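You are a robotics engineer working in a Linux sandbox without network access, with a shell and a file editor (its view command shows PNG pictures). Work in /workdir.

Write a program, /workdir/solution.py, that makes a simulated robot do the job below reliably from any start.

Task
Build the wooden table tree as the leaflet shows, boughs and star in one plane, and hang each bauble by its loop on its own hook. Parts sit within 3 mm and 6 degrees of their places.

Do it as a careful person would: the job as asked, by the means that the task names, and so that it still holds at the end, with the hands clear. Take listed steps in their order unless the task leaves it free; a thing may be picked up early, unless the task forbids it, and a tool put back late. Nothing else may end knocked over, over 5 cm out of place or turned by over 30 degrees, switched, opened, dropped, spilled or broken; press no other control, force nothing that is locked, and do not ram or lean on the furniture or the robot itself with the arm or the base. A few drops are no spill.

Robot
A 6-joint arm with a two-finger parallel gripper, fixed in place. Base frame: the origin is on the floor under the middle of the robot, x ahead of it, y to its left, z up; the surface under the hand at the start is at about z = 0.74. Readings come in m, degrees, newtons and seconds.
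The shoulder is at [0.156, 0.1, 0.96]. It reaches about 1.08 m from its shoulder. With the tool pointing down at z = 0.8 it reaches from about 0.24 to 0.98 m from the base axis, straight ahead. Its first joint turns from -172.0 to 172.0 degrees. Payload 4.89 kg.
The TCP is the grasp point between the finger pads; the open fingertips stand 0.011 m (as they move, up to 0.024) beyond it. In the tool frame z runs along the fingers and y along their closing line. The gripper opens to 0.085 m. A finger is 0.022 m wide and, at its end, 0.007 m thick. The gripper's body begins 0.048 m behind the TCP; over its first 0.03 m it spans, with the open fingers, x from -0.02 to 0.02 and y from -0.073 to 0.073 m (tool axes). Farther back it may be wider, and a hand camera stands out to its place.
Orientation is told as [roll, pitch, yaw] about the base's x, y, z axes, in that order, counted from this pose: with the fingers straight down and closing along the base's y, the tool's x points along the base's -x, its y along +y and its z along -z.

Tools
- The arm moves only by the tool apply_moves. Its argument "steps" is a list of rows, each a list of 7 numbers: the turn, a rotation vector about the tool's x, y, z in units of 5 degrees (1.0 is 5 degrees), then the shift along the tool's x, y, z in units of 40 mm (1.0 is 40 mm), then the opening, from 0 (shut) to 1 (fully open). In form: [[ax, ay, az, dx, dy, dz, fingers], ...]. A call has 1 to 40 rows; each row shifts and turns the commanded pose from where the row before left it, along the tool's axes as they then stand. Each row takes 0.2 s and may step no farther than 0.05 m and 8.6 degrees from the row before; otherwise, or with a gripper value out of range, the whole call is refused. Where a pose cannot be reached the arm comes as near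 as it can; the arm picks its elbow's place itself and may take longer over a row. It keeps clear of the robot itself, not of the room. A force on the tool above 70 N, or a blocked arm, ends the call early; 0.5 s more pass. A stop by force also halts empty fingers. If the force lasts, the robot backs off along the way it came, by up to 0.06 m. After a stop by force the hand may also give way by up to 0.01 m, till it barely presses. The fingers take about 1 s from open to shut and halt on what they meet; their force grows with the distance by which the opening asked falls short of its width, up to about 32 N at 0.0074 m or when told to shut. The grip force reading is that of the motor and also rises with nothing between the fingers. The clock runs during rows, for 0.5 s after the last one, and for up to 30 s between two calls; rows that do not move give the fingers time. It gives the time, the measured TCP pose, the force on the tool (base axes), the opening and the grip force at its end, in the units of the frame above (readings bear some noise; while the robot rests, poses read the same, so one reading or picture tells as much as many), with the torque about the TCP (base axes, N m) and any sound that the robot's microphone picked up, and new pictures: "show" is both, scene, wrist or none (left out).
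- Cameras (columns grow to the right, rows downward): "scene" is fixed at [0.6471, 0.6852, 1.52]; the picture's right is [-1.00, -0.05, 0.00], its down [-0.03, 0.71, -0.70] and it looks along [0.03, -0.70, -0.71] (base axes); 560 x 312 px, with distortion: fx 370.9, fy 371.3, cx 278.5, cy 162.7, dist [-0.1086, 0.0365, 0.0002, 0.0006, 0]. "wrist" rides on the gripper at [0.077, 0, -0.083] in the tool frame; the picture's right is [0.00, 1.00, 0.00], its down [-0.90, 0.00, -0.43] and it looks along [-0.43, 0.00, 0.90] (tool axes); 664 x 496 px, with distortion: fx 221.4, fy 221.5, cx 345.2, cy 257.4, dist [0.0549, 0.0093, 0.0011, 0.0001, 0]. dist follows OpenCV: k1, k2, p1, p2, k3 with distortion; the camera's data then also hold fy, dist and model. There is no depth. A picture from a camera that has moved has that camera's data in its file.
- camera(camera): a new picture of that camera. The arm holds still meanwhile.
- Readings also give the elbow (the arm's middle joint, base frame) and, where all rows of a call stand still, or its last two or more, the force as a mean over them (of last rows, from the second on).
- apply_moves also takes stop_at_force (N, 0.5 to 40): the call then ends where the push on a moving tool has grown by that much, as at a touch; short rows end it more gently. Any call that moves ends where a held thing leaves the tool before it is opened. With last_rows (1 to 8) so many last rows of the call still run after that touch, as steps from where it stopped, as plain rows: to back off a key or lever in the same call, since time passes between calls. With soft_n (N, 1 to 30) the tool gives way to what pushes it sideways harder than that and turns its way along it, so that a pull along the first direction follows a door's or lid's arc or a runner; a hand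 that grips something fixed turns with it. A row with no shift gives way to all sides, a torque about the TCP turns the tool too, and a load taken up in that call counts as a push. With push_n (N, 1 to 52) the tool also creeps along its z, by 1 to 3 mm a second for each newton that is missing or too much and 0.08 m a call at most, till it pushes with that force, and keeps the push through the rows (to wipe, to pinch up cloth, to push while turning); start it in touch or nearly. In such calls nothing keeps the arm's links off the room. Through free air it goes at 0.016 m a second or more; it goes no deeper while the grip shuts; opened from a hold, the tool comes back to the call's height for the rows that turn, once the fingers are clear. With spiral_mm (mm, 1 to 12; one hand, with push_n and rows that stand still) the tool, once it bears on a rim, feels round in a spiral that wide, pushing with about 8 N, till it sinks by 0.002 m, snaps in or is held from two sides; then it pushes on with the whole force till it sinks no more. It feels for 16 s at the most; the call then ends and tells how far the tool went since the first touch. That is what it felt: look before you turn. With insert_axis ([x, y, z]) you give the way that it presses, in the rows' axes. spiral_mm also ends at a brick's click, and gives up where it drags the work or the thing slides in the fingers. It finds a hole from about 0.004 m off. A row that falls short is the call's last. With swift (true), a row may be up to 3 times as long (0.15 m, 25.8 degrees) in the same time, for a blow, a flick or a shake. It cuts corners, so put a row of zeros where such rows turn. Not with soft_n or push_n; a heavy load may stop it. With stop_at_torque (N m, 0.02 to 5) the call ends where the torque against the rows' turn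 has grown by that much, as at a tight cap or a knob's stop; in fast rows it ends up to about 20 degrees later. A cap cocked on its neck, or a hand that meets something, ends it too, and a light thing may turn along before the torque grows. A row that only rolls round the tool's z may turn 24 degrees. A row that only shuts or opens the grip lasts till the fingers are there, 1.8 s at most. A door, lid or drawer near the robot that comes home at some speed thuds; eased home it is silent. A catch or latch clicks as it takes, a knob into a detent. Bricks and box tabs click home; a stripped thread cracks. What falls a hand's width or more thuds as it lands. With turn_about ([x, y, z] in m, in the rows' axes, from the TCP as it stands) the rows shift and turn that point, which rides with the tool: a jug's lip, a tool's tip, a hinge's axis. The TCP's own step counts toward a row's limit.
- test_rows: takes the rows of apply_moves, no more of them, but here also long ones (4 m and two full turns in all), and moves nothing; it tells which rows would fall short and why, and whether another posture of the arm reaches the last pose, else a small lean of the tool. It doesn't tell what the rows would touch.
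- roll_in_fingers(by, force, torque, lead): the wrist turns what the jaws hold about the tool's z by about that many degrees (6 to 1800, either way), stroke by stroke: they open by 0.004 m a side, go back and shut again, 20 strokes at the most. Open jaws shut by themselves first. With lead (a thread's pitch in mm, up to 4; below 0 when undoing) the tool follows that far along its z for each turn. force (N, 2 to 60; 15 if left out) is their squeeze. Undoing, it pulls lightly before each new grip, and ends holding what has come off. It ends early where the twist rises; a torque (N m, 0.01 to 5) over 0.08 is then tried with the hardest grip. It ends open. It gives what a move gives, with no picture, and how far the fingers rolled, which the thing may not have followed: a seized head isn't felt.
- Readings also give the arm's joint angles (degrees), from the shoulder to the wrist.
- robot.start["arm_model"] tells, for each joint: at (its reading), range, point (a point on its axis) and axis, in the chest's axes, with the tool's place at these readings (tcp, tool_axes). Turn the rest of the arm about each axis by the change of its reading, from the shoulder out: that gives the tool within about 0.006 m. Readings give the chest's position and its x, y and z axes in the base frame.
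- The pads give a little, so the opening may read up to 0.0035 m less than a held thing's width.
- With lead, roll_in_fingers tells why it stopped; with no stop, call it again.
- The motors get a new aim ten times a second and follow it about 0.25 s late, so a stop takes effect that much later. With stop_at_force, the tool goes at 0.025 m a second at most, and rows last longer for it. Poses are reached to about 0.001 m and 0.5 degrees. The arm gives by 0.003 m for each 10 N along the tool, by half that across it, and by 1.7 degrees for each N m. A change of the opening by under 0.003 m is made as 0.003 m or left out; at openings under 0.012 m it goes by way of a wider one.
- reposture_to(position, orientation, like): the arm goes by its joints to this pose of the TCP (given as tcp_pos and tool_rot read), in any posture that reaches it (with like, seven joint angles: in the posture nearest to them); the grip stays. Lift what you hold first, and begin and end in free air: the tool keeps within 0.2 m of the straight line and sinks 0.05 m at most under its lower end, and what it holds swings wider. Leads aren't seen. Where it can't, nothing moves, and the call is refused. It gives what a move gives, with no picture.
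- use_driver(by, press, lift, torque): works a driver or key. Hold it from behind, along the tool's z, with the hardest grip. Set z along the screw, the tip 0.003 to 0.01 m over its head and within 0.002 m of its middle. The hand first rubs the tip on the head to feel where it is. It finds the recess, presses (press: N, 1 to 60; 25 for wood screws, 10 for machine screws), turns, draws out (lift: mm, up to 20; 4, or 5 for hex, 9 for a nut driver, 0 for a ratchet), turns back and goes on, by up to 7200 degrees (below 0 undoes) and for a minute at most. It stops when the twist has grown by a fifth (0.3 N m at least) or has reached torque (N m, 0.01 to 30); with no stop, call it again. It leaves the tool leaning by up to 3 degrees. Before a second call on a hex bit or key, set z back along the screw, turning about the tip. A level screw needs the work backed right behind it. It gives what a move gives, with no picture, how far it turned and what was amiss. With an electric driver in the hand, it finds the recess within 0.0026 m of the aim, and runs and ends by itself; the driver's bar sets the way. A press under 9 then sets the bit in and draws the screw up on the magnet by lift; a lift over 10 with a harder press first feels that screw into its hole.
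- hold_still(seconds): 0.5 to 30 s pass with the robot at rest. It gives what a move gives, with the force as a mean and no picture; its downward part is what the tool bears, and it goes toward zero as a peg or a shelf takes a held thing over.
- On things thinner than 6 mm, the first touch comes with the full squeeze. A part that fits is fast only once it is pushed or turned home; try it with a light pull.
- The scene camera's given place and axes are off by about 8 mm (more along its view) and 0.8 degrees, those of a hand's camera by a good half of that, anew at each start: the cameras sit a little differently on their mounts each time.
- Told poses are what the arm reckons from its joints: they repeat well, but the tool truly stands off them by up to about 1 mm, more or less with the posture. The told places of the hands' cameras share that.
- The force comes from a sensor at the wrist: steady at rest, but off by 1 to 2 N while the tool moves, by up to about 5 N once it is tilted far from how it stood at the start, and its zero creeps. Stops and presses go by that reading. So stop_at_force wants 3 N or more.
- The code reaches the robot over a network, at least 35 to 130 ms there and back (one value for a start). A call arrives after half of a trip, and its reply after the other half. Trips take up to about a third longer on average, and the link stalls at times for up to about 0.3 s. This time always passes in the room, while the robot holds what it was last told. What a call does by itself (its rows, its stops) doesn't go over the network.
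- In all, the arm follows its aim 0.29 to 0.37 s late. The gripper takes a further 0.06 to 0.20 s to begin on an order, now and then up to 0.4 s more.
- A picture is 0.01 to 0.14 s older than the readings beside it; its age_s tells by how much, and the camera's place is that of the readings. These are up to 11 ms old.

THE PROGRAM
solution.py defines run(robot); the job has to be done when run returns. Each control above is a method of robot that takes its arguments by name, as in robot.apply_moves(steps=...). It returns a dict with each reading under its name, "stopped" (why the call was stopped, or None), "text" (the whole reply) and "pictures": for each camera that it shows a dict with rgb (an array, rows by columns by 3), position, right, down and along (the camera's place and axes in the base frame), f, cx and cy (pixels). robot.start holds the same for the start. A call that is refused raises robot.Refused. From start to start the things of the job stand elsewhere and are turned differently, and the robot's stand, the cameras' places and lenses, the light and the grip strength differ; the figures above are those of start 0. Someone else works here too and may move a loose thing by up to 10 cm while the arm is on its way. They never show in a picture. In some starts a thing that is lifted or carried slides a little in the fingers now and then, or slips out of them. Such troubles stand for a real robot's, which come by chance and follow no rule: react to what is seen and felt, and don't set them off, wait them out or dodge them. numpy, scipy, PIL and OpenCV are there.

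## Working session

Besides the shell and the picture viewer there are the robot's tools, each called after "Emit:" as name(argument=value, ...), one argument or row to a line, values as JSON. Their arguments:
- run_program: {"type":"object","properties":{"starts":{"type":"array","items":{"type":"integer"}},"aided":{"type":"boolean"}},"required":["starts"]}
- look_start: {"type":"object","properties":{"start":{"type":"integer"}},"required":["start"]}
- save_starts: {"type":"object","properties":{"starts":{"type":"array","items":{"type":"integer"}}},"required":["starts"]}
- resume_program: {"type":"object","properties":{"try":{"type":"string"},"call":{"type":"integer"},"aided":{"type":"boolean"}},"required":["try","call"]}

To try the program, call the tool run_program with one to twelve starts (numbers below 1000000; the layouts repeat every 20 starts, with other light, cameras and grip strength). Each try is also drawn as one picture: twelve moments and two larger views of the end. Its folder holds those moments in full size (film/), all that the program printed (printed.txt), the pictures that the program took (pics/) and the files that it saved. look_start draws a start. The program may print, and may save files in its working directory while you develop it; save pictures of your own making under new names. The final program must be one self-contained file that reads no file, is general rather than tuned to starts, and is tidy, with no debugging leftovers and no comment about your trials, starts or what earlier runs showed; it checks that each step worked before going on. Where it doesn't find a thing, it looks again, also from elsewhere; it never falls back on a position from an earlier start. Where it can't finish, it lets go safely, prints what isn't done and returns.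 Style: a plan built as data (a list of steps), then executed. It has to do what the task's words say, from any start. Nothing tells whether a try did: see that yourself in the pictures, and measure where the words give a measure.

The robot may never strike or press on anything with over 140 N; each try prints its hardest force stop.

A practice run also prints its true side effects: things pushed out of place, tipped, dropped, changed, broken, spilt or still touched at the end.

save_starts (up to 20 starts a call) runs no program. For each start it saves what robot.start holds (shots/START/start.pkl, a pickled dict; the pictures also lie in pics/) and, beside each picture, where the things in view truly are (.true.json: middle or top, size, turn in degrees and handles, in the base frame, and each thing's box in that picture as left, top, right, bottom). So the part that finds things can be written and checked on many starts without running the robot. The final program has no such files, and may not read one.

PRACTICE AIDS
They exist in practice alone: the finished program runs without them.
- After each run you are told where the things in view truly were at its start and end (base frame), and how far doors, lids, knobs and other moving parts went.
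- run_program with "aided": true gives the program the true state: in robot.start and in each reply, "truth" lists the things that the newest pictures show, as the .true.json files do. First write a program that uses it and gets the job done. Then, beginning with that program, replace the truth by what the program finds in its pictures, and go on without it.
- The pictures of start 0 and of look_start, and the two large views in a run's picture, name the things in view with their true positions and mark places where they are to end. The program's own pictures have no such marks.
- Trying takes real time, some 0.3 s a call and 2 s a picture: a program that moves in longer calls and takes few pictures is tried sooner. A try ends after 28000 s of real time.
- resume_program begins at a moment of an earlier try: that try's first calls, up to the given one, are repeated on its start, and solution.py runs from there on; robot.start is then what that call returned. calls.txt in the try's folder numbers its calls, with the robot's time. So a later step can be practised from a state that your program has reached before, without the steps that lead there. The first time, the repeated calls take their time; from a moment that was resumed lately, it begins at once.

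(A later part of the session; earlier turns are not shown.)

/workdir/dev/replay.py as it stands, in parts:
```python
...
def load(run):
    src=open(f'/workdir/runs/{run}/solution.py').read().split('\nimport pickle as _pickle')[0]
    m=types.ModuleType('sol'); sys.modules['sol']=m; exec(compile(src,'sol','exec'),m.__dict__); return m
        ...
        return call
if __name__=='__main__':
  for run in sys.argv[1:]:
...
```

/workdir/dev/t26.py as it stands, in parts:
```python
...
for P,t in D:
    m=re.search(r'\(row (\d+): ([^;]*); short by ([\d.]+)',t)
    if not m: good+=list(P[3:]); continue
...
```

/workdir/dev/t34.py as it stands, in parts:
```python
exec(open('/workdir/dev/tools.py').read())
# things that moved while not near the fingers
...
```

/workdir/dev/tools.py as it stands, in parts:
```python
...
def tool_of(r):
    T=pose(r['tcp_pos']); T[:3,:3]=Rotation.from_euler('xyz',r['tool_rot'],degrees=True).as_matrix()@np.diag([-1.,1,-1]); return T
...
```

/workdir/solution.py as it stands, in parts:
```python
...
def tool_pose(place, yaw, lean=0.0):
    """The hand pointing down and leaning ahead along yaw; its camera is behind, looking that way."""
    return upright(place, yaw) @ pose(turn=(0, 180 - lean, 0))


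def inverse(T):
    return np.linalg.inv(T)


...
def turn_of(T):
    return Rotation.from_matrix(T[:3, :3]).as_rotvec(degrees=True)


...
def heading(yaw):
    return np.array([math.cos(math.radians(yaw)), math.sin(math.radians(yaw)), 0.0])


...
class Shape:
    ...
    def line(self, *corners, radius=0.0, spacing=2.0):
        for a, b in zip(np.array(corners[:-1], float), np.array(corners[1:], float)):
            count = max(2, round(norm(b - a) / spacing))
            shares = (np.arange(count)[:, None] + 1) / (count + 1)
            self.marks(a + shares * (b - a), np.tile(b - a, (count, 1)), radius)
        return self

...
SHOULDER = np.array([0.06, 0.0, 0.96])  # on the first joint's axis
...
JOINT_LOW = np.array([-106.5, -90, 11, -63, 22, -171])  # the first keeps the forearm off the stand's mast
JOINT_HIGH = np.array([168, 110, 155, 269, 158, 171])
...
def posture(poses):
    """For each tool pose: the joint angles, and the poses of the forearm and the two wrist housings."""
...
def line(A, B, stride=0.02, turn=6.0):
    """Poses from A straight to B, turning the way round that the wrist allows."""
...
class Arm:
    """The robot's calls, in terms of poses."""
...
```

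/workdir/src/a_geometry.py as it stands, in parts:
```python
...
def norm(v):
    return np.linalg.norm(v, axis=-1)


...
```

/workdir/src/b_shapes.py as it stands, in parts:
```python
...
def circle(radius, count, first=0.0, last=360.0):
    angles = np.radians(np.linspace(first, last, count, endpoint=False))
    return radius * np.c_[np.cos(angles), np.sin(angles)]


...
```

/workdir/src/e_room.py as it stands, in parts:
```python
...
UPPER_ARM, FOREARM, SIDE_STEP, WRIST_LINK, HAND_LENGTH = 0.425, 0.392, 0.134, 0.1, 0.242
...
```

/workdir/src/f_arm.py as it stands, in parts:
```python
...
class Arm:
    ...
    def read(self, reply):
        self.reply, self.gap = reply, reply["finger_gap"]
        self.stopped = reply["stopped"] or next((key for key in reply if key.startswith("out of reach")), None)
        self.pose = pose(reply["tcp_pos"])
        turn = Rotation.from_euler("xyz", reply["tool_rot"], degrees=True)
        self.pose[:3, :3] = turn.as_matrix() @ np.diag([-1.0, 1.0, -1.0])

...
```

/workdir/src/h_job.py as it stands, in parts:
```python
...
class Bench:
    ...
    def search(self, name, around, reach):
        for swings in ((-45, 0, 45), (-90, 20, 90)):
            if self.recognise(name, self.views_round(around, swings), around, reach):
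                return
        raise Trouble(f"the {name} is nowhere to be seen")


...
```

View /workdir/v/a.png

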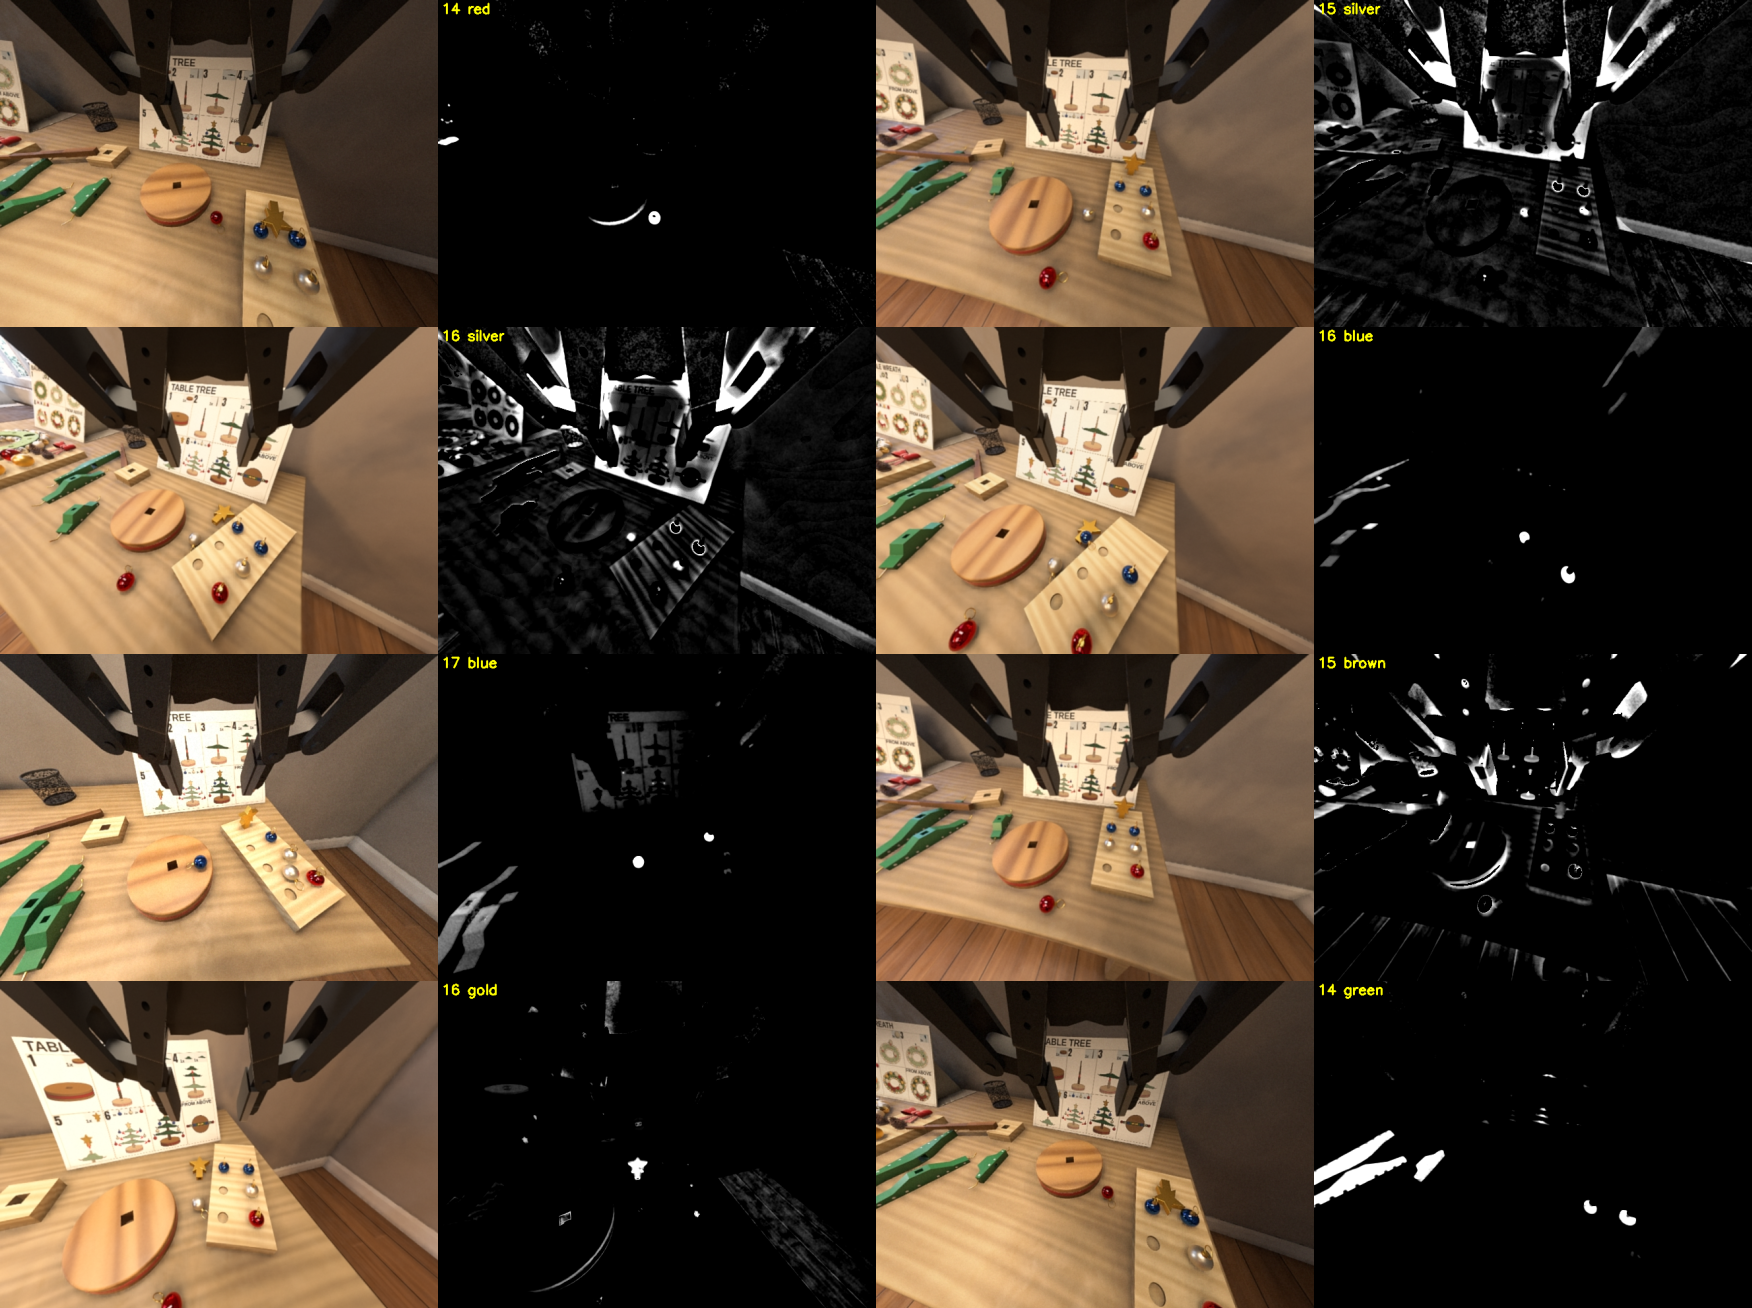

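```bash
cd /workdir
cat dev/x6.py; cat runs/016_start5/printed.txt | cut -c1-300 | head -20; python3 - <<'E'
import pickle
L=pickle.load(open('/workdir/runs/019_start24/log.pkl','rb')); print(L[0]['arm_model']); print([k for k in L[0]])
E
```

```text
import pickle
def run(robot):
    a=Arm(robot); rng=np.random.default_rng(0); out=[]
    print(robot.start['arm_model'])
    for i in range(500):
        b=rng.uniform(-125,60) if i%3==0 else rng.uniform(-125,-60); r=rng.uniform(0.25,0.8); z=rng.uniform(0.78,1.15)
        T=tool_pose((*(SHOULDER+r*heading(b))[:2],z),b+rng.uniform(-130,130),rng.uniform(0,50))
        J=posture(T[None])[0][0]
        if np.any(J<JOINT_LOW) or np.any(J>JOINT_HIGH): continue
        mid=tool_pose((*(SHOULDER+0.55*heading(b/2-10))[:2],1.1),b/2,0)
        P=[a.pose]+list(line(a.pose,mid,0.2,40))+list(line(mid,T,0.1,20))
        rows=[[*(turn_of(s)/5).tolist(),*(s[:3,3]/.04).tolist(),1.0] for s in (inverse(A)@B for A,B in zip(P,P[1:]))]
        try: r=robot.test_rows(steps=rows)
        except robot.Refused as e: print('refused',e); continue
        out.append((np.array(P),r['text']))
        if i<6: print(r)
    pickle.dump(out,open('rows.pkl','wb'))
{'at': [-89.93, 14.87, 0.0, 87.23, 102.18, 90.06, -89.91], 'range': [[-170.0, 170.0], [-95.0, 112.0], [0.0, 0.0], [2.0, 164.0], [-66.0, 273.0], [-170.0, 170.0], [-175.0, 175.0]], 'point': [[0.06, 0.0, 0.0], [0.198, 0.0002, 0.0], [0.198, 0.0002, 0.0], [0.0671, -0.1091, 0.4108], [0.0676, -0.4924, 0.32
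{'stopped': None, 'text': 'every row is in reach', 'every row is in reach': '', 'truth': [{'name': 'round tree foot', 'centre': [0.33, -0.472, 0.758], 'size': [0.17, 0.17, 0.036], 'yaw': 138.0, 'tilt': 0, 'foot_top_z': [0.74, 0.776]}, {'name': 'stepped tree trunk', 'centre': [0.524, -0.571, 0.878], 
{'stopped': None, 'text': 'every row is in reach', 'every row is in reach': '', 'truth': [{'name': 'round tree foot', 'centre': [0.33, -0.472, 0.758], 'size': [0.17, 0.17, 0.036], 'yaw': 138.0, 'tilt': 0, 'foot_top_z': [0.74, 0.776]}, {'name': 'stepped tree trunk', 'centre': [0.524, -0.571, 0.878], 
{'stopped': None, 'text': 'every row is in reach', 'every row is in reach': '', 'truth': [{'name': 'round tree foot', 'centre': [0.33, -0.472, 0.758], 'size': [0.17, 0.17, 0.036], 'yaw': 138.0, 'tilt': 0, 'foot_top_z': [0.74, 0.776]}, {'name': 'stepped tree trunk', 'centre': [0.524, -0.571, 0.878], 
{'stopped': None, 'text': 'every row is in reach', 'every row is in reach': '', 'truth': [{'name': 'round tree foot', 'centre': [0.33, -0.472, 0.758], 'size': [0.17, 0.17, 0.036], 'yaw': 138.0, 'tilt': 0, 'foot_top_z': [0.74, 0.776]}, {'name': 'stepped tree trunk', 'centre': [0.524, -0.571, 0.878], 
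{'stopped': None, 'text': "would fall short: row 7, 8 (row 7: the arm would meet the robot's body; short by 0.07 m and 5.0 degrees; no clear posture reaches the last pose from here; it does with the tool turned by [6.0, 27.0, -11.0] degrees about the base axes)", 'would fall short': "row 7, 8 (row 7
{'at': [-34.84, 3.5, 0.0, 106.11, 109.72, 90.01, -34.9], 'range': [[-170.0, 170.0], [-95.0, 112.0], [0.0, 0.0], [2.0, 164.0], [-66.0, 273.0], [-170.0, 170.0], [-175.0, 175.0]], 'point': [[0.06, 0.0, 0.0], [0.1388, 0.1133, 0.0], [0.1388, 0.1133, 0.0], [0.0853, -0.0091, 0.4242], [0.3884, -0.22, 0.2927], [0.4609, -0.1158, 0.2927], [0.5432, -0.173, 0.1929]], 'axis': [[0.0, 0.0, 1.0], [0.5712, 0.8208, 0.0], [0.0, 0.0, 0.0], [0.5712, 0.8208, 0.0], [-0.5712, -0.8208, 0.0], [-0.8208, 0.5712, -0.0021], [0.0016, -0.0013, -1.0]], 'slides': [False, False, False, False, False, False, False], 'tcp': [0.5434, -0.1732, 0.0509], 'tool_axes': [[-1.0, -0.0011, -0.0016], [-0.0011, 1.0, -0.0013], [0.0016, -0.0013, -1.0]]}
['stopped', 'text', 'time', 'tcp_pos', 'tool_rot', 'contact_force', 'wrist_torque', 'finger_gap', 'finger_force', 'joint angles', 'elbow', 'chest position', 'chest axes', 'truth', 'pictures', 'arm_model', 'call', 'n']
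```

```bash
cd /workdir && cat > dev/x8.py <<'E'
import pickle
def run(robot):
    a=Arm(robot); rng=np.random.default_rng(int(robot.start['tcp_pos'][0]*1e4)); out=[]
    while len(out)<450:
        b=rng.uniform(-100,70); r=rng.uniform(0.2,0.55); z=rng.uniform(0.76,1.2); yaw=b+rng.uniform(-140,140)*rng.uniform(.3,1); lean=rng.uniform(0,70)
        T=tool_pose((*(SHOULDER+r*heading(b))[:2],z),yaw,lean)
        m1=tool_pose((*(SHOULDER+0.6*heading(b/2-10))[:2],1.1),b/2,0); m2=tool_pose((*(SHOULDER+0.6*heading(b))[:2],1.05),b,0)
        P=[a.pose]+list(line(a.pose,m1,0.3,60))+list(line(m1,m2,0.15,30)); P+=list(line(m2,T,0.02,6))
        J=posture(np.array(P))[0]
        if len(P)>41 or np.any(J<JOINT_LOW) or np.any(J>JOINT_HIGH): continue
        rows=[[*(turn_of(s)/5).tolist(),*(s[:3,3]/.04).tolist(),1.0] for s in (inverse(A)@B for A,B in zip(P,P[1:]))]
        try: r=robot.test_rows(steps=rows)
        except robot.Refused as e: print('refused',e); continue
        out.append((np.array(P),r['text']))
    pickle.dump(out,open('rows.pkl','wb'))
E
cat src/a*.py src/b*.py src/c*.py src/e*.py src/f*.py dev/x8.py > solution.py
```

```text
(no output)
```

Emit:
run_program(
  starts=[24,30],
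  aided=true,
)

```text
start 24: the program ran to its end; ended at 67 s after 450 calls; force stops 0; side effects: none; picture: runs/020_start24/film.png
truly, at the start (base frame, m): round tree foot middle [0.578, -0.181, 0.758], turned -24.0 degrees; stepped tree trunk middle [0.857, -0.097, 0.878], turned -136.0 degrees; tree star middle [0.509, -0.408, 0.802], turned -130.0 degrees; long fir bough middle [0.783, 0.116, 0.757], turned 138.0 degrees; looped red bauble middle [0.392, -0.272, 0.785], turned -130.0 degrees; looped red bauble middle [0.354, -0.318, 0.785], turned -130.0 degrees; medium fir bough middle [0.705, 0.085, 0.757], turned -63.0 degrees; looped silver bauble middle [0.435, -0.308, 0.785], turned -130.0 degrees; looped silver bauble middle [0.397, -0.354, 0.785], turned -130.0 degrees; short fir bough middle [0.664, -0.001, 0.757], turned -40.0 degrees; looped blue bauble middle [0.478, -0.343, 0.785], turned -130.0 degrees; looped blue bauble middle [0.44, -0.39, 0.785], turned -130.0 degrees; dimpled bauble board middle [0.438, -0.349, 0.753], turned -130.0 degrees; tree leaflet middle [0.761, -0.397, 0.873], turned -135.0 degrees; trunk holder block middle [0.857, -0.097, 0.755], turned -136.0 degrees
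truly, at the end (base frame, m): round tree foot middle [0.578, -0.181, 0.758], turned -24.0 degrees; stepped tree trunk middle [0.857, -0.097, 0.878], turned -136.0 degrees; tree star middle [0.509, -0.408, 0.802], turned -130.0 degrees; long fir bough middle [0.783, 0.116, 0.757], turned 138.0 degrees; looped red bauble middle [0.392, -0.272, 0.785], turned -130.0 degrees; looped red bauble middle [0.354, -0.318, 0.785], turned -130.0 degrees; medium fir bough middle [0.705, 0.085, 0.757], turned -63.0 degrees; looped silver bauble middle [0.435, -0.308, 0.785], turned -130.0 degrees; looped silver bauble middle [0.397, -0.354, 0.785], turned -130.0 degrees; short fir bough middle [0.664, -0.001, 0.757], turned -40.0 degrees; looped blue bauble middle [0.478, -0.343, 0.785], turned -130.0 degrees; looped blue bauble middle [0.44, -0.39, 0.785], turned -130.0 degrees; dimpled bauble board middle [0.438, -0.349, 0.753], turned -130.0 degrees; tree leaflet middle [0.761, -0.397, 0.873], turned -135.0 degrees; trunk holder block middle [0.857, -0.097, 0.755], turned -136.0 degrees

start 30: the program ran to its end; ended at 60 s after 450 calls; force stops 0; side effects: none; picture: runs/020_start30/film.png
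truly, at the start (base frame, m): round tree foot middle [0.553, -0.127, 0.758], turned -51.0 degrees; stepped tree trunk middle [0.899, -0.095, 0.878], turned -107.0 degrees; tree star middle [0.453, -0.309, 0.802], turned -135.0 degrees; long fir bough middle [0.965, 0.091, 0.757], turned -46.0 degrees; looped red bauble middle [0.348, -0.163, 0.785], turned -135.0 degrees; looped red bauble middle [0.306, -0.206, 0.785], turned -135.0 degrees; medium fir bough middle [0.782, 0.116, 0.757], turned 164.0 degrees; looped silver bauble middle [0.388, -0.203, 0.785], turned -135.0 degrees; looped silver bauble middle [0.346, -0.245, 0.785], turned -135.0 degrees; short fir bough middle [0.715, 0.008, 0.757], turned -36.0 degrees; looped blue bauble middle [0.428, -0.242, 0.785], turned -135.0 degrees; looped blue bauble middle [0.385, -0.285, 0.785], turned -135.0 degrees; capless gold bauble middle [0.878, 0.34, 0.782], turned -135.0 degrees
truly, at the end (base frame, m): round tree foot middle [0.553, -0.127, 0.758], turned -51.0 degrees; stepped tree trunk middle [0.899, -0.095, 0.878], turned -107.0 degrees; tree star middle [0.453, -0.309, 0.802], turned -135.0 degrees; long fir bough middle [0.965, 0.091, 0.757], turned -46.0 degrees; looped red bauble middle [0.348, -0.163, 0.785], turned -135.0 degrees; looped red bauble middle [0.306, -0.206, 0.785], turned -135.0 degrees; medium fir bough middle [0.782, 0.116, 0.757], turned 164.0 degrees; looped silver bauble middle [0.388, -0.203, 0.785], turned -135.0 degrees; looped silver bauble middle [0.346, -0.245, 0.785], turned -135.0 degrees; short fir bough middle [0.715, 0.008, 0.757], turned -36.0 degrees; looped blue bauble middle [0.428, -0.242, 0.785], turned -135.0 degrees; looped blue bauble middle [0.385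, -0.285, 0.785], turned -135.0 degrees; capless gold bauble middle [0.878, 0.34, 0.782], turned -135.0 degrees
```

```bash
cd /workdir && cat > dev/t35.py <<'E'
exec(open('/workdir/dev/tools.py').read())
import re,collections
D=[]
for run in ('020_start24','020_start30'):
    c=collections.Counter()
    for P,t in pickle.load(open(f'/workdir/runs/{run}/rows.pkl','rb')):
        m=re.search(r'\(row (\d+): ([^;]*);',t); c[m[2] if m else t[:30]]+=1
        k=int(m[1]) if m else len(P)
        D.append((run,P[:k],P[k] if m else None,m and m[2]))
    print(run,c)
if __name__=='__main__':
    im=np.full((700,1400,3),255,np.uint8)
    for run,ok,bad,why in D:
        J=posture(ok)[0]
        for j,T in zip(J,ok):
            cv2.circle(im,(int(420+3.6*j[0]),int(350-4*j[1])),1,(0,170,0),-1)
            w=T[:3,3]-HAND_LENGTH*T[:3,2]-SHOULDER; cv2.circle(im,(int(750+1000*norm(w[:2])),int(550-1000*w[2])),1,(0,170,0),-1)
    for run,ok,bad,why in D:
        if bad is not None:
            j=posture(bad[None])[0][0]; col=(0,0,255) if '24' in run else (255,0,0); cv2.circle(im,(int(420+3.6*j[0]),int(350-4*j[1])),3,col,-1)
            w=bad[:3,3]-HAND_LENGTH*bad[:3,2]-SHOULDER; cv2.circle(im,(int(750+1000*norm(w[:2])),int(550-1000*w[2])),3,col,-1)
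    for a in range(-100,61,20): cv2.putText(im,str(a),(int(420+3.6*a),690),0,.4,(0,0,0))
    for a in range(-80,81,20): cv2.putText(im,str(a),(5,350-4*a),0,.4,(0,0,0))
    for a in range(0,7): cv2.putText(im,str(a/10),(750+100*a,690),0,.4,(0,0,0)); cv2.putText(im,str((a-1)/10),(720,650-100*a),0,.4,(0,0,0))
    cv2.imwrite('/workdir/v/a.png',im)
E
python3 dev/t35.py
```

```text
020_start24 Counter({'every row is in reach': 410, "the arm would meet the robot's body": 31, "the arm can't take that pose from this posture": 9})
020_start30 Counter({'every row is in reach': 423, "the arm would meet the robot's body": 25, "the arm can't take that pose from this posture": 2})
```

View /workdir/v/a.png

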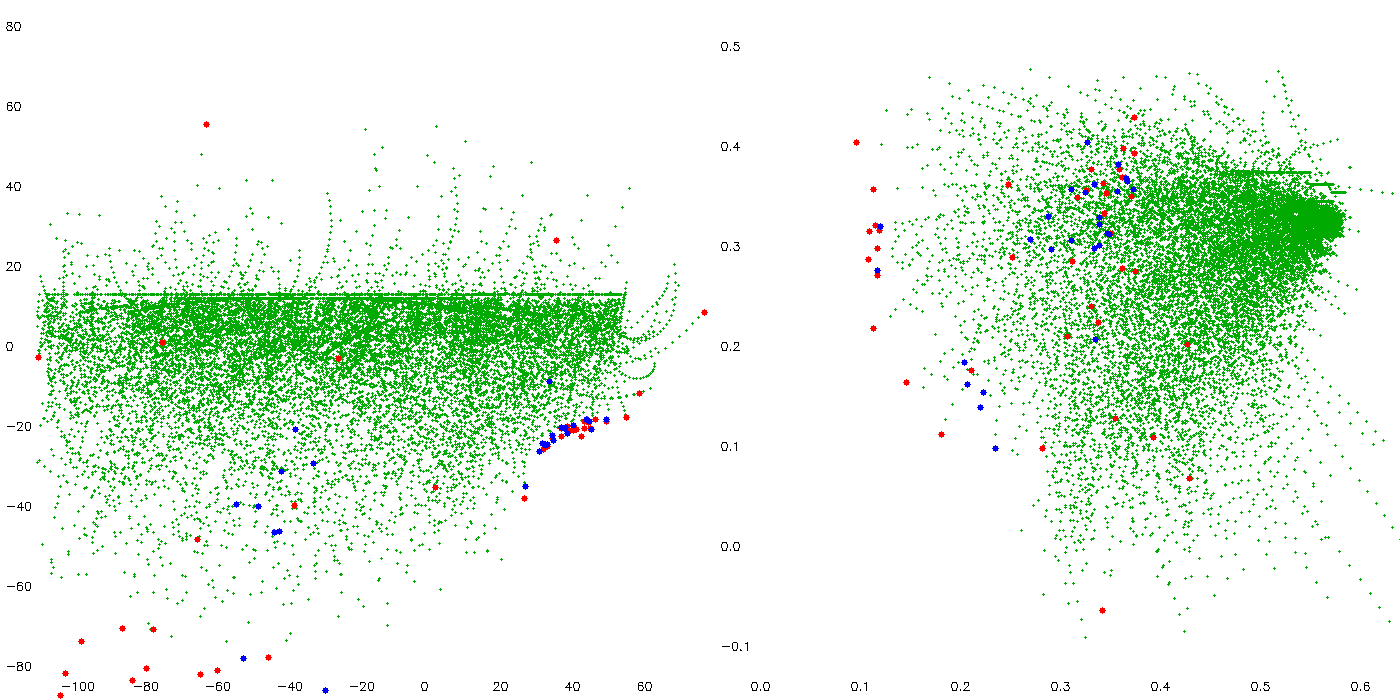

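```bash
cd /workdir && cat > /tmp/a.py <<'E'
__name__='x'
exec(open('/workdir/dev/t35.py').read())
def feats(T):
    J=posture(T)[0]; w=T[:,:3,3]-HAND_LENGTH*T[:,:3,2]-SHOULDER; cam=T[:,:3,3]+T[:,:3,:3]@np.array([.09,0,-.09])-SHOULDER
    return np.c_[J,norm(w[:,:2])*1000,norm((T[:,:3,3]-SHOULDER)[:,:2])*1000,norm(cam[:,:2])*1000,T[:,2,3]*1000]
B=feats(np.array([b for _,_,b,_ in D if b is not None])); G=feats(np.concatenate([o for _,o,_,_ in D]))
k=~((B[:,0]>22)&(B[:,1]<-15))&(B[:,6]>140)
print(B[k].round(0))
for f,n in ((G[:,7]<240,'tcp'),(G[:,8]<220,'cam'),(G[:,6]<240,'wrist'),(G[:,2]>150,'elbow')): print(n,f.sum())
# what whole tries used
U=[]
for p in glob.glob('/workdir/runs/01[579]*/log.pkl'):
    L=pickle.load(open(p,'rb')); U.append(feats(np.array([tool_of(r) for r in L if 'tcp_pos' in r and not any(k.startswith('out of') for k in r)])))
U=np.concatenate(U); print(np.percentile(U,(0,0.3,2,98,99.7,100),axis=0).round(0))
E
python3 /tmp/a.py
```

```text
020_start24 Counter({'every row is in reach': 410, "the arm would meet the robot's body": 31, "the arm can't take that pose from this posture": 9})
020_start30 Counter({'every row is in reach': 423, "the arm would meet the robot's body": 25, "the arm can't take that pose from this posture": 2})
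[[  79.    9.  137.  159.  148.   75.  404.  415.  396.  948.]
 [ -35.  -39.  139.   45.   53. -158.  222.  279.  225. 1029.]
 [ -62.  -47.  152.   60.   45. -146.  191.  306.  225.  955.]
 [-106.   -2.  141.  143.   98.   68.  366.  368.  371.  853.]
 [ -83.  -70.  151.   57.   44. -122.  156.  309.  199.  974.]
 [ -72.    2.  127.  143.  149.   73.  437.  454.  433. 1044.]
 [ -59.   56.  135.  253.  105.    8.  352.  537.  429.  789.]
 [  38.   27.  131.  195.  151.   50.  439.  494.  453.  938.]
 [ -23.   -2.  155.  167.  149.   73.  293.  301.  278.  941.]
 [  61.  -11.  128.  141.  150.   63.  385.  416.  384. 1130.]
 [   4.  -34.  140.  133.  152.   59.  263.  290.  253. 1154.]
 [  36.   -8.  140.  163.  150.   55.  345.  388.  348. 1067.]
 [ -45.  -39.  148.   80.   56. -134.  234.  286.  237.  942.]
 [ -51.  -39.  152.   95.   63. -128.  231.  270.  231.  898.]
 [ -30.  -28.  149.   76.   55. -151.  245.  280.  242.  921.]
 [ -41.  -46.  144.   64.   56. -140.  214.  274.  219.  979.]
 [ -35.  -20.  127.  130.  150.   64.  349.  378.  346. 1173.]
 [ -39.  -45.  150.   85.   65. -130.  217.  255.  218.  918.]
 [ -38.  -30.  130.  118.  151.   69.  299.  315.  287. 1181.]]
tcp 60
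cam 224
wrist 328
elbow 121
[[-113.  -27.   11.   49.   41. -165.  293.  277.  289.  768.]
 [-113.  -18.   22.   64.   41. -161.  323.  321.  314.  769.]
 [-110.  -11.   45.   73.   45. -143.  355.  371.  359.  770.]
 [  14.   59.  144.  196.  122.  146.  826.  844.  826. 1140.]
 [  27.   74.  150.  208.  129.  165.  894.  946.  925. 1150.]
 [  40.   82.  155.  219.  137.  169.  917.  975.  942. 1152.]]
```

```bash
cd /workdir; wc -l src/*.py; cat src/a_geometry.py src/b_shapes.py
```

```text
   99 src/a_geometry.py
  179 src/b_shapes.py
  218 src/c_vision.py
   47 src/d_calibration.py
  121 src/d_finding.py
  141 src/e_room.py
   65 src/f_arm.py
  138 src/g_plan.py
  376 src/h_job.py
 1384 total
"""Builds the wooden table tree and hangs its baubles.

Every part is measured with the hand camera just before it is taken, again in the fingers, and once
more after it has been let go. Lengths are in metres and angles in degrees; a pose is a 4 x 4 matrix.
"""
import copy
import dataclasses
import functools
import heapq
import itertools
import math

import cv2
import numpy as np
from scipy.ndimage import maximum_filter
from scipy.optimize import least_squares
from scipy.spatial import ConvexHull, cKDTree
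from scipy.spatial.transform import Rotation

MM = 0.001
TABLE = 0.74
X, Y, Z = np.eye(3)


class Trouble(Exception):
    """A step did not work out."""


# ---------------------------------------------------------------- poses

def pose(place=(0, 0, 0), turn=(0, 0, 0)):
    """The pose at a place, turned by a rotation vector."""
    T = np.eye(4)
    T[:3, :3] = cv2.Rodrigues(np.radians(np.array(turn, float)))[0]
    T[:3, 3] = place
    return T


def upright(place, yaw):
    return pose(place, (0, 0, yaw))


def tool_pose(place, yaw, lean=0.0):
    """The hand pointing down and leaning ahead along yaw; its camera is behind, looking that way."""
    return upright(place, yaw) @ pose(turn=(0, 180 - lean, 0))


def inverse(T):
    return np.linalg.inv(T)


def carry(T, points):
    return np.asarray(points, float) @ T[:3, :3].T + T[:3, 3]


def shifted(T, by):
    T = T.copy()
    T[:3, 3] += by
    return T


def turn_of(T):
    return Rotation.from_matrix(T[:3, :3]).as_rotvec(degrees=True)


def yaw_of(T):
    return math.degrees(math.atan2(T[1, 0], T[0, 0]))


def tilt_of(T):
    return math.degrees(math.acos(np.clip(T[2, 2], -1, 1)))


def heading(yaw):
    return np.array([math.cos(math.radians(yaw)), math.sin(math.radians(yaw)), 0.0])


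def wrap(angle, period=360.0):
    return (angle + period / 2) % period - period / 2


def norm(v):
    return np.linalg.norm(v, axis=-1)


def unit(v):
    return v / np.maximum(norm(v), 1e-12)[..., None]


def apart(A, B):
    """Distance and angle between two poses."""
    return norm(A[:3, 3] - B[:3, 3]), norm(turn_of(inverse(A) @ B))


def between(A, B, share):
    T = A @ pose(turn=turn_of(inverse(A) @ B) * share)
    T[:3, 3] = A[:3, 3] + (B[:3, 3] - A[:3, 3]) * share
    return T


# ---------------------------------------------------------------- the parts' shapes
# A part's origin is the middle of its underside (a bauble's: of its ball), z is up, x is lengthwise.

class Shape:
    """Marks along the edges and wires one can see, convex solids that hide them, and boxes to keep clear of.

    It is put together in mm.
    """

    def __init__(self, ball=0.0):
        self.ball, self.solids, self.bulk = ball, [], []
        self.points, self.tangents = np.zeros((0, 3)), np.zeros((0, 3))
        self.radii, self.lines = np.zeros(0), np.zeros(0, int)

    def solid(self, corners):
        self.solids.append(np.unique(ConvexHull(np.array(corners) * MM).equations.round(7), axis=0))
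        return self

    def block(self, xs, ys, zs, turn=(0, 0, 0)):
        spans = np.array([xs, ys, zs]) * MM
        self.bulk.append((pose(turn=turn) @ pose(spans.mean(1)), np.ptp(spans, axis=1) / 2))
        return self

    def marks(self, points, tangents, radius=0.0):
        self.lines = np.r_[self.lines, np.full(len(points), len(self.points))]
        self.points = np.r_[self.points, points * MM]
        self.tangents = np.r_[self.tangents, unit(tangents)]
        self.radii = np.r_[self.radii, np.full(len(points), radius * MM)]
        return self

    def line(self, *corners, radius=0.0, spacing=2.0):
        for a, b in zip(np.array(corners[:-1], float), np.array(corners[1:], float)):
            count = max(2, round(norm(b - a) / spacing))
            shares = (np.arange(count)[:, None] + 1) / (count + 1)
            self.marks(a + shares * (b - a), np.tile(b - a, (count, 1)), radius)
        return self

    def square(self, width, z, depth=None, spacing=2.0):
        x, y = width / 2, (depth or width) / 2
        return self.line((x, y, z), (-x, y, z), (-x, -y, z), (x, -y, z), (x, y, z), spacing=spacing)

    def box(self, width, depth, low, high, spacing=2.0):
        feet = list(itertools.product((-width / 2, width / 2), (-depth / 2, depth / 2)))
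        for x, y in feet:
            self.line((x, y, low), (x, y, high), spacing=spacing)
        self.square(width, high, depth, spacing).block((-width / 2, width / 2), (-depth / 2, depth / 2), (low, high))
        return self.solid([(x, y, z) for x, y in feet for z in (low, high)])

    def slab(self, outline, pieces, thickness, creases):
        """An outline in x and z, cut from a plank; pieces list the corners of its convex parts."""
        sides = (-thickness / 2, thickness / 2)
        for y in sides:
            self.line(*[(x, y, z) for x, z in outline + outline[:1]])
        for i in creases:
            self.line(*[(outline[i][0], y, outline[i][1]) for y in sides])
        for piece in pieces:
            self.solid([(outline[i][0], y, outline[i][1]) for i in piece for y in sides])
        return self

    def seen_from(self, eye):
        """The shape with marks round the outline of its ball, if it has one."""
        if not self.ball:
            return self
        towards, share = unit(eye), min(self.ball / norm(eye), 0.9)
        ring = circle(1, 40) @ np.linalg.svd(towards[None])[2][1:]
        outline = self.ball / MM * (share * towards + math.sqrt(1 - share ** 2) * ring)
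        return copy.copy(self).marks(outline, np.cross(towards, ring))

    def says(self, index):
        """How much each of these marks has to say; those on one long line mostly repeat each other."""
        return np.bincount(self.lines[index])[self.lines[index]] ** -0.5

    def hides(self, points, eye):
        """Which of these points are out of sight from the eye, all in the shape's own frame."""
        hidden = np.zeros(len(points), bool)
        for planes in self.solids:
            out = points @ planes[:, :3].T + planes[:, 3] + 0.05 * MM
            rate = (eye - points) @ planes[:, :3].T
            cut = -out / np.where(np.abs(rate) < 1e-12, 1e-12, rate)
            enter = np.where(rate < 0, cut, 0).max(1)
            leave = np.where(rate >= 0, cut, 1).min(1)
            hidden |= np.maximum(enter, 0) < np.minimum(leave, 1)
        return hidden


BEVEL = 0.3  # mm by which broken edges make a wooden part look narrower
FOOT_RADIUS, FOOT_HEIGHT, FOOT_FLOOR = 85 * MM, 36 * MM, 6 * MM
TRUNK_STEPS = ((20, 0, 82), (16, 82, 146), (12, 146, 210), (8, 210, 266))  # width, from, to in mm
TRUNK_HEIGHT, HOLDER_HEIGHT, HOLDER_FLOOR = 266 * MM, 30 * MM, 5 * MM
BOUGH_HEIGHT, BOUGH_WIDTH = 34 * MM, 24 * MM
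HOOK = ((0, 7.0), (12.5, 4.0), (23.5, 10.0))  # root, dip and tip in mm: out from the bough's end, and up
BOARD_HEIGHT, BALL_RADIUS, BALL_SUNK = 26 * MM, 14 * MM, 4 * MM
LOOP_HEIGHT, LOOP_RADIUS = 24.8 * MM, 7.5 * MM
PACKING = [(colour, x * MM, y * MM) for colour, y in (("red", -85), ("silver", -29), ("blue", 27)) for x in (-30, 30)]
PACKING += [("gold", 0.0, 92 * MM)]  # what stands where on the board


def circle(radius, count, first=0.0, last=360.0):
    angles = np.radians(np.linspace(first, last, count, endpoint=False))
    return radius * np.c_[np.cos(angles), np.sin(angles)]


def foot_shape(with_rim):
    shape = Shape().square(20.5, 36.3, spacing=1.5).solid([(x, y, z) for x, y in circle(82, 24) for z in (0, 35.4)])
    for turn in (0, 45, 90, 135):
        shape.block((-85, 85), (-35, 35), (0, 36), (0, 0, turn))
    if with_rim:
        rim = circle(83.4, 90)
        shape.marks(np.c_[rim, np.full(90, 35.5)], np.c_[-rim[:, 1], rim[:, 0], np.zeros(90)])
    return shape


def trunk_shape():
    shape = Shape()
    for width, low, high in TRUNK_STEPS:
        shape.box(width - BEVEL, width - BEVEL, low, high, spacing=2.5)
    return shape.square(20 - BEVEL, 0)


def bough_shape(half, hole):
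    right = [(half, 0), (half, 11), (0.6 * half, 15.3), (16, 34)]
    outline = right + [(-x, z) for x, z in right[::-1]]
    shape = Shape().slab(outline, [(0, 1, 2, 5, 6, 7), (2, 3, 4, 5)], 24 - BEVEL, (0, 1, 3, 4, 6, 7))
    for side in (-1, 1):
        shape.line(*[(side * (half + out), 0, up) for out, up in HOOK], radius=1.2)
    for reach, top in ((half, 15), (0.6 * half, 24), (0.3 * half + 8, 34)):
        shape.block((-reach, reach), (-12, 12), (0, top))
    return shape.block((-half - 25, half + 25), (-1.5, 1.5), (3, 11)).square(hole, 34, spacing=1.5)


def star_shape():
    left = [(-7.5, 53.6), (-28.3, 52.4), (-12.4, 39.3), (-17.4, 19.5), (-8, 25.3), (-8, 0)]
    outline = [(0, 72.7)] + left + [(-x, z) for x, z in left[::-1]]
    pieces = [(12, 0, 1), (1, 2, 3), (10, 11, 12), (3, 4, 5), (8, 9, 10), (5, 6, 7, 8), (1, 3, 5, 8, 10, 12)]
    shape = Shape().slab(outline, pieces, 14, (0, 2, 4, 6, 7, 9, 11))
    return shape.block((-8, 8), (-7, 7), (0, 73)).block((-29, 29), (-7, 7), (19, 54))


def bauble_shape():
    """The loop stands in the plane of y and z."""
    loop = circle(LOOP_RADIUS / MM, 30, -55, 245)
    ball = [(x * math.cos(t), y * math.cos(t), 13.8 * math.sin(t))
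            for x, y in circle(13.8, 10) for t in np.radians([-80, -50, -17, 17, 50, 80])]
    flat = np.zeros(len(loop))
    shape = Shape(BALL_RADIUS).solid(ball).block((-13, 13), (-13, 13), (-13, 13)).block((-2, 2), (-8, 8), (13, 33))
    return shape.marks(np.c_[flat, loop] + (0, 0, LOOP_HEIGHT / MM), np.c_[flat, -loop[:, 1], loop[:, 0]], radius=0.7)


def finger_reach(gap):
    """How far the fingertips stand beyond the TCP at an opening."""
    return (math.sqrt(57.0 ** 2 - (gap / MM / 2 - 5) ** 2) - 32) * MM


@functools.cache
def hand_shape(gap):
    """The gripper with its camera in the tool frame, a little stouter than it is."""
    shape, pad, tip = Shape(), gap / MM / 2, finger_reach(gap) / MM
    for side in (-1, 1):
        shape.solid([(x, side * y, z) for x in (-12, 12) for y, z in
                     ((pad - 0.5, tip + 1), (pad + 9, tip + 1), (pad + 14, tip - 38), (pad - 0.5, tip - 38))])
        shape.solid([(x, side * y, z) for x in (-20, 20) for y, z in
                     ((pad - 0.5, tip - 38), (pad + 34, tip - 44), (75, -80), (5, -80))])
        for half, thick, span in ((11, 9, (tip - 19, tip)), (11, 15, (tip - 40, tip - 19)), (20, 34, (-80, tip - 40))):
            shape.block((-half, half), (side * pad, side * (pad + thick)), span)
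    shape.solid(list(itertools.product((-21, 21), (-40, 40), (-80, -56))))
    shape.solid(list(itertools.product((-38, 38), (-45, 45), (-150, -72))))
    shape.block((-21, 21), (-60, 60), (-95, -48)).block((-42, 42), (-45, 45), (-310, -73))
    return shape.block((-62, 0), (-21, 21), (-129, -73)).block((0, 103), (-22, 22), (-120, -73))


FOOT, FOOT_HOLE = foot_shape(True), foot_shape(False)
TRUNK, STAR, BAUBLE = trunk_shape(), star_shape(), bauble_shape()
HOLDER = Shape().box(80, 80, 0, 30, spacing=4)
BOARD = Shape().box(116, 250, 0, 26, spacing=6)
TABLETOP = Shape().block((-2000, 2000), (-2000, 2000), (-100, 0))
LEAFLET_LEAN = 30  # it leans back along its y from its front edge, with the wall behind it
LEAFLET = (Shape().block((-225, 225), (-8, 40), (0, 316), (-LEAFLET_LEAN, 0, 0))
           .block((-225, 225), (0, 200), (0, 20)).block((-1000, 1000), (215, 400), (0, 1500)))
```

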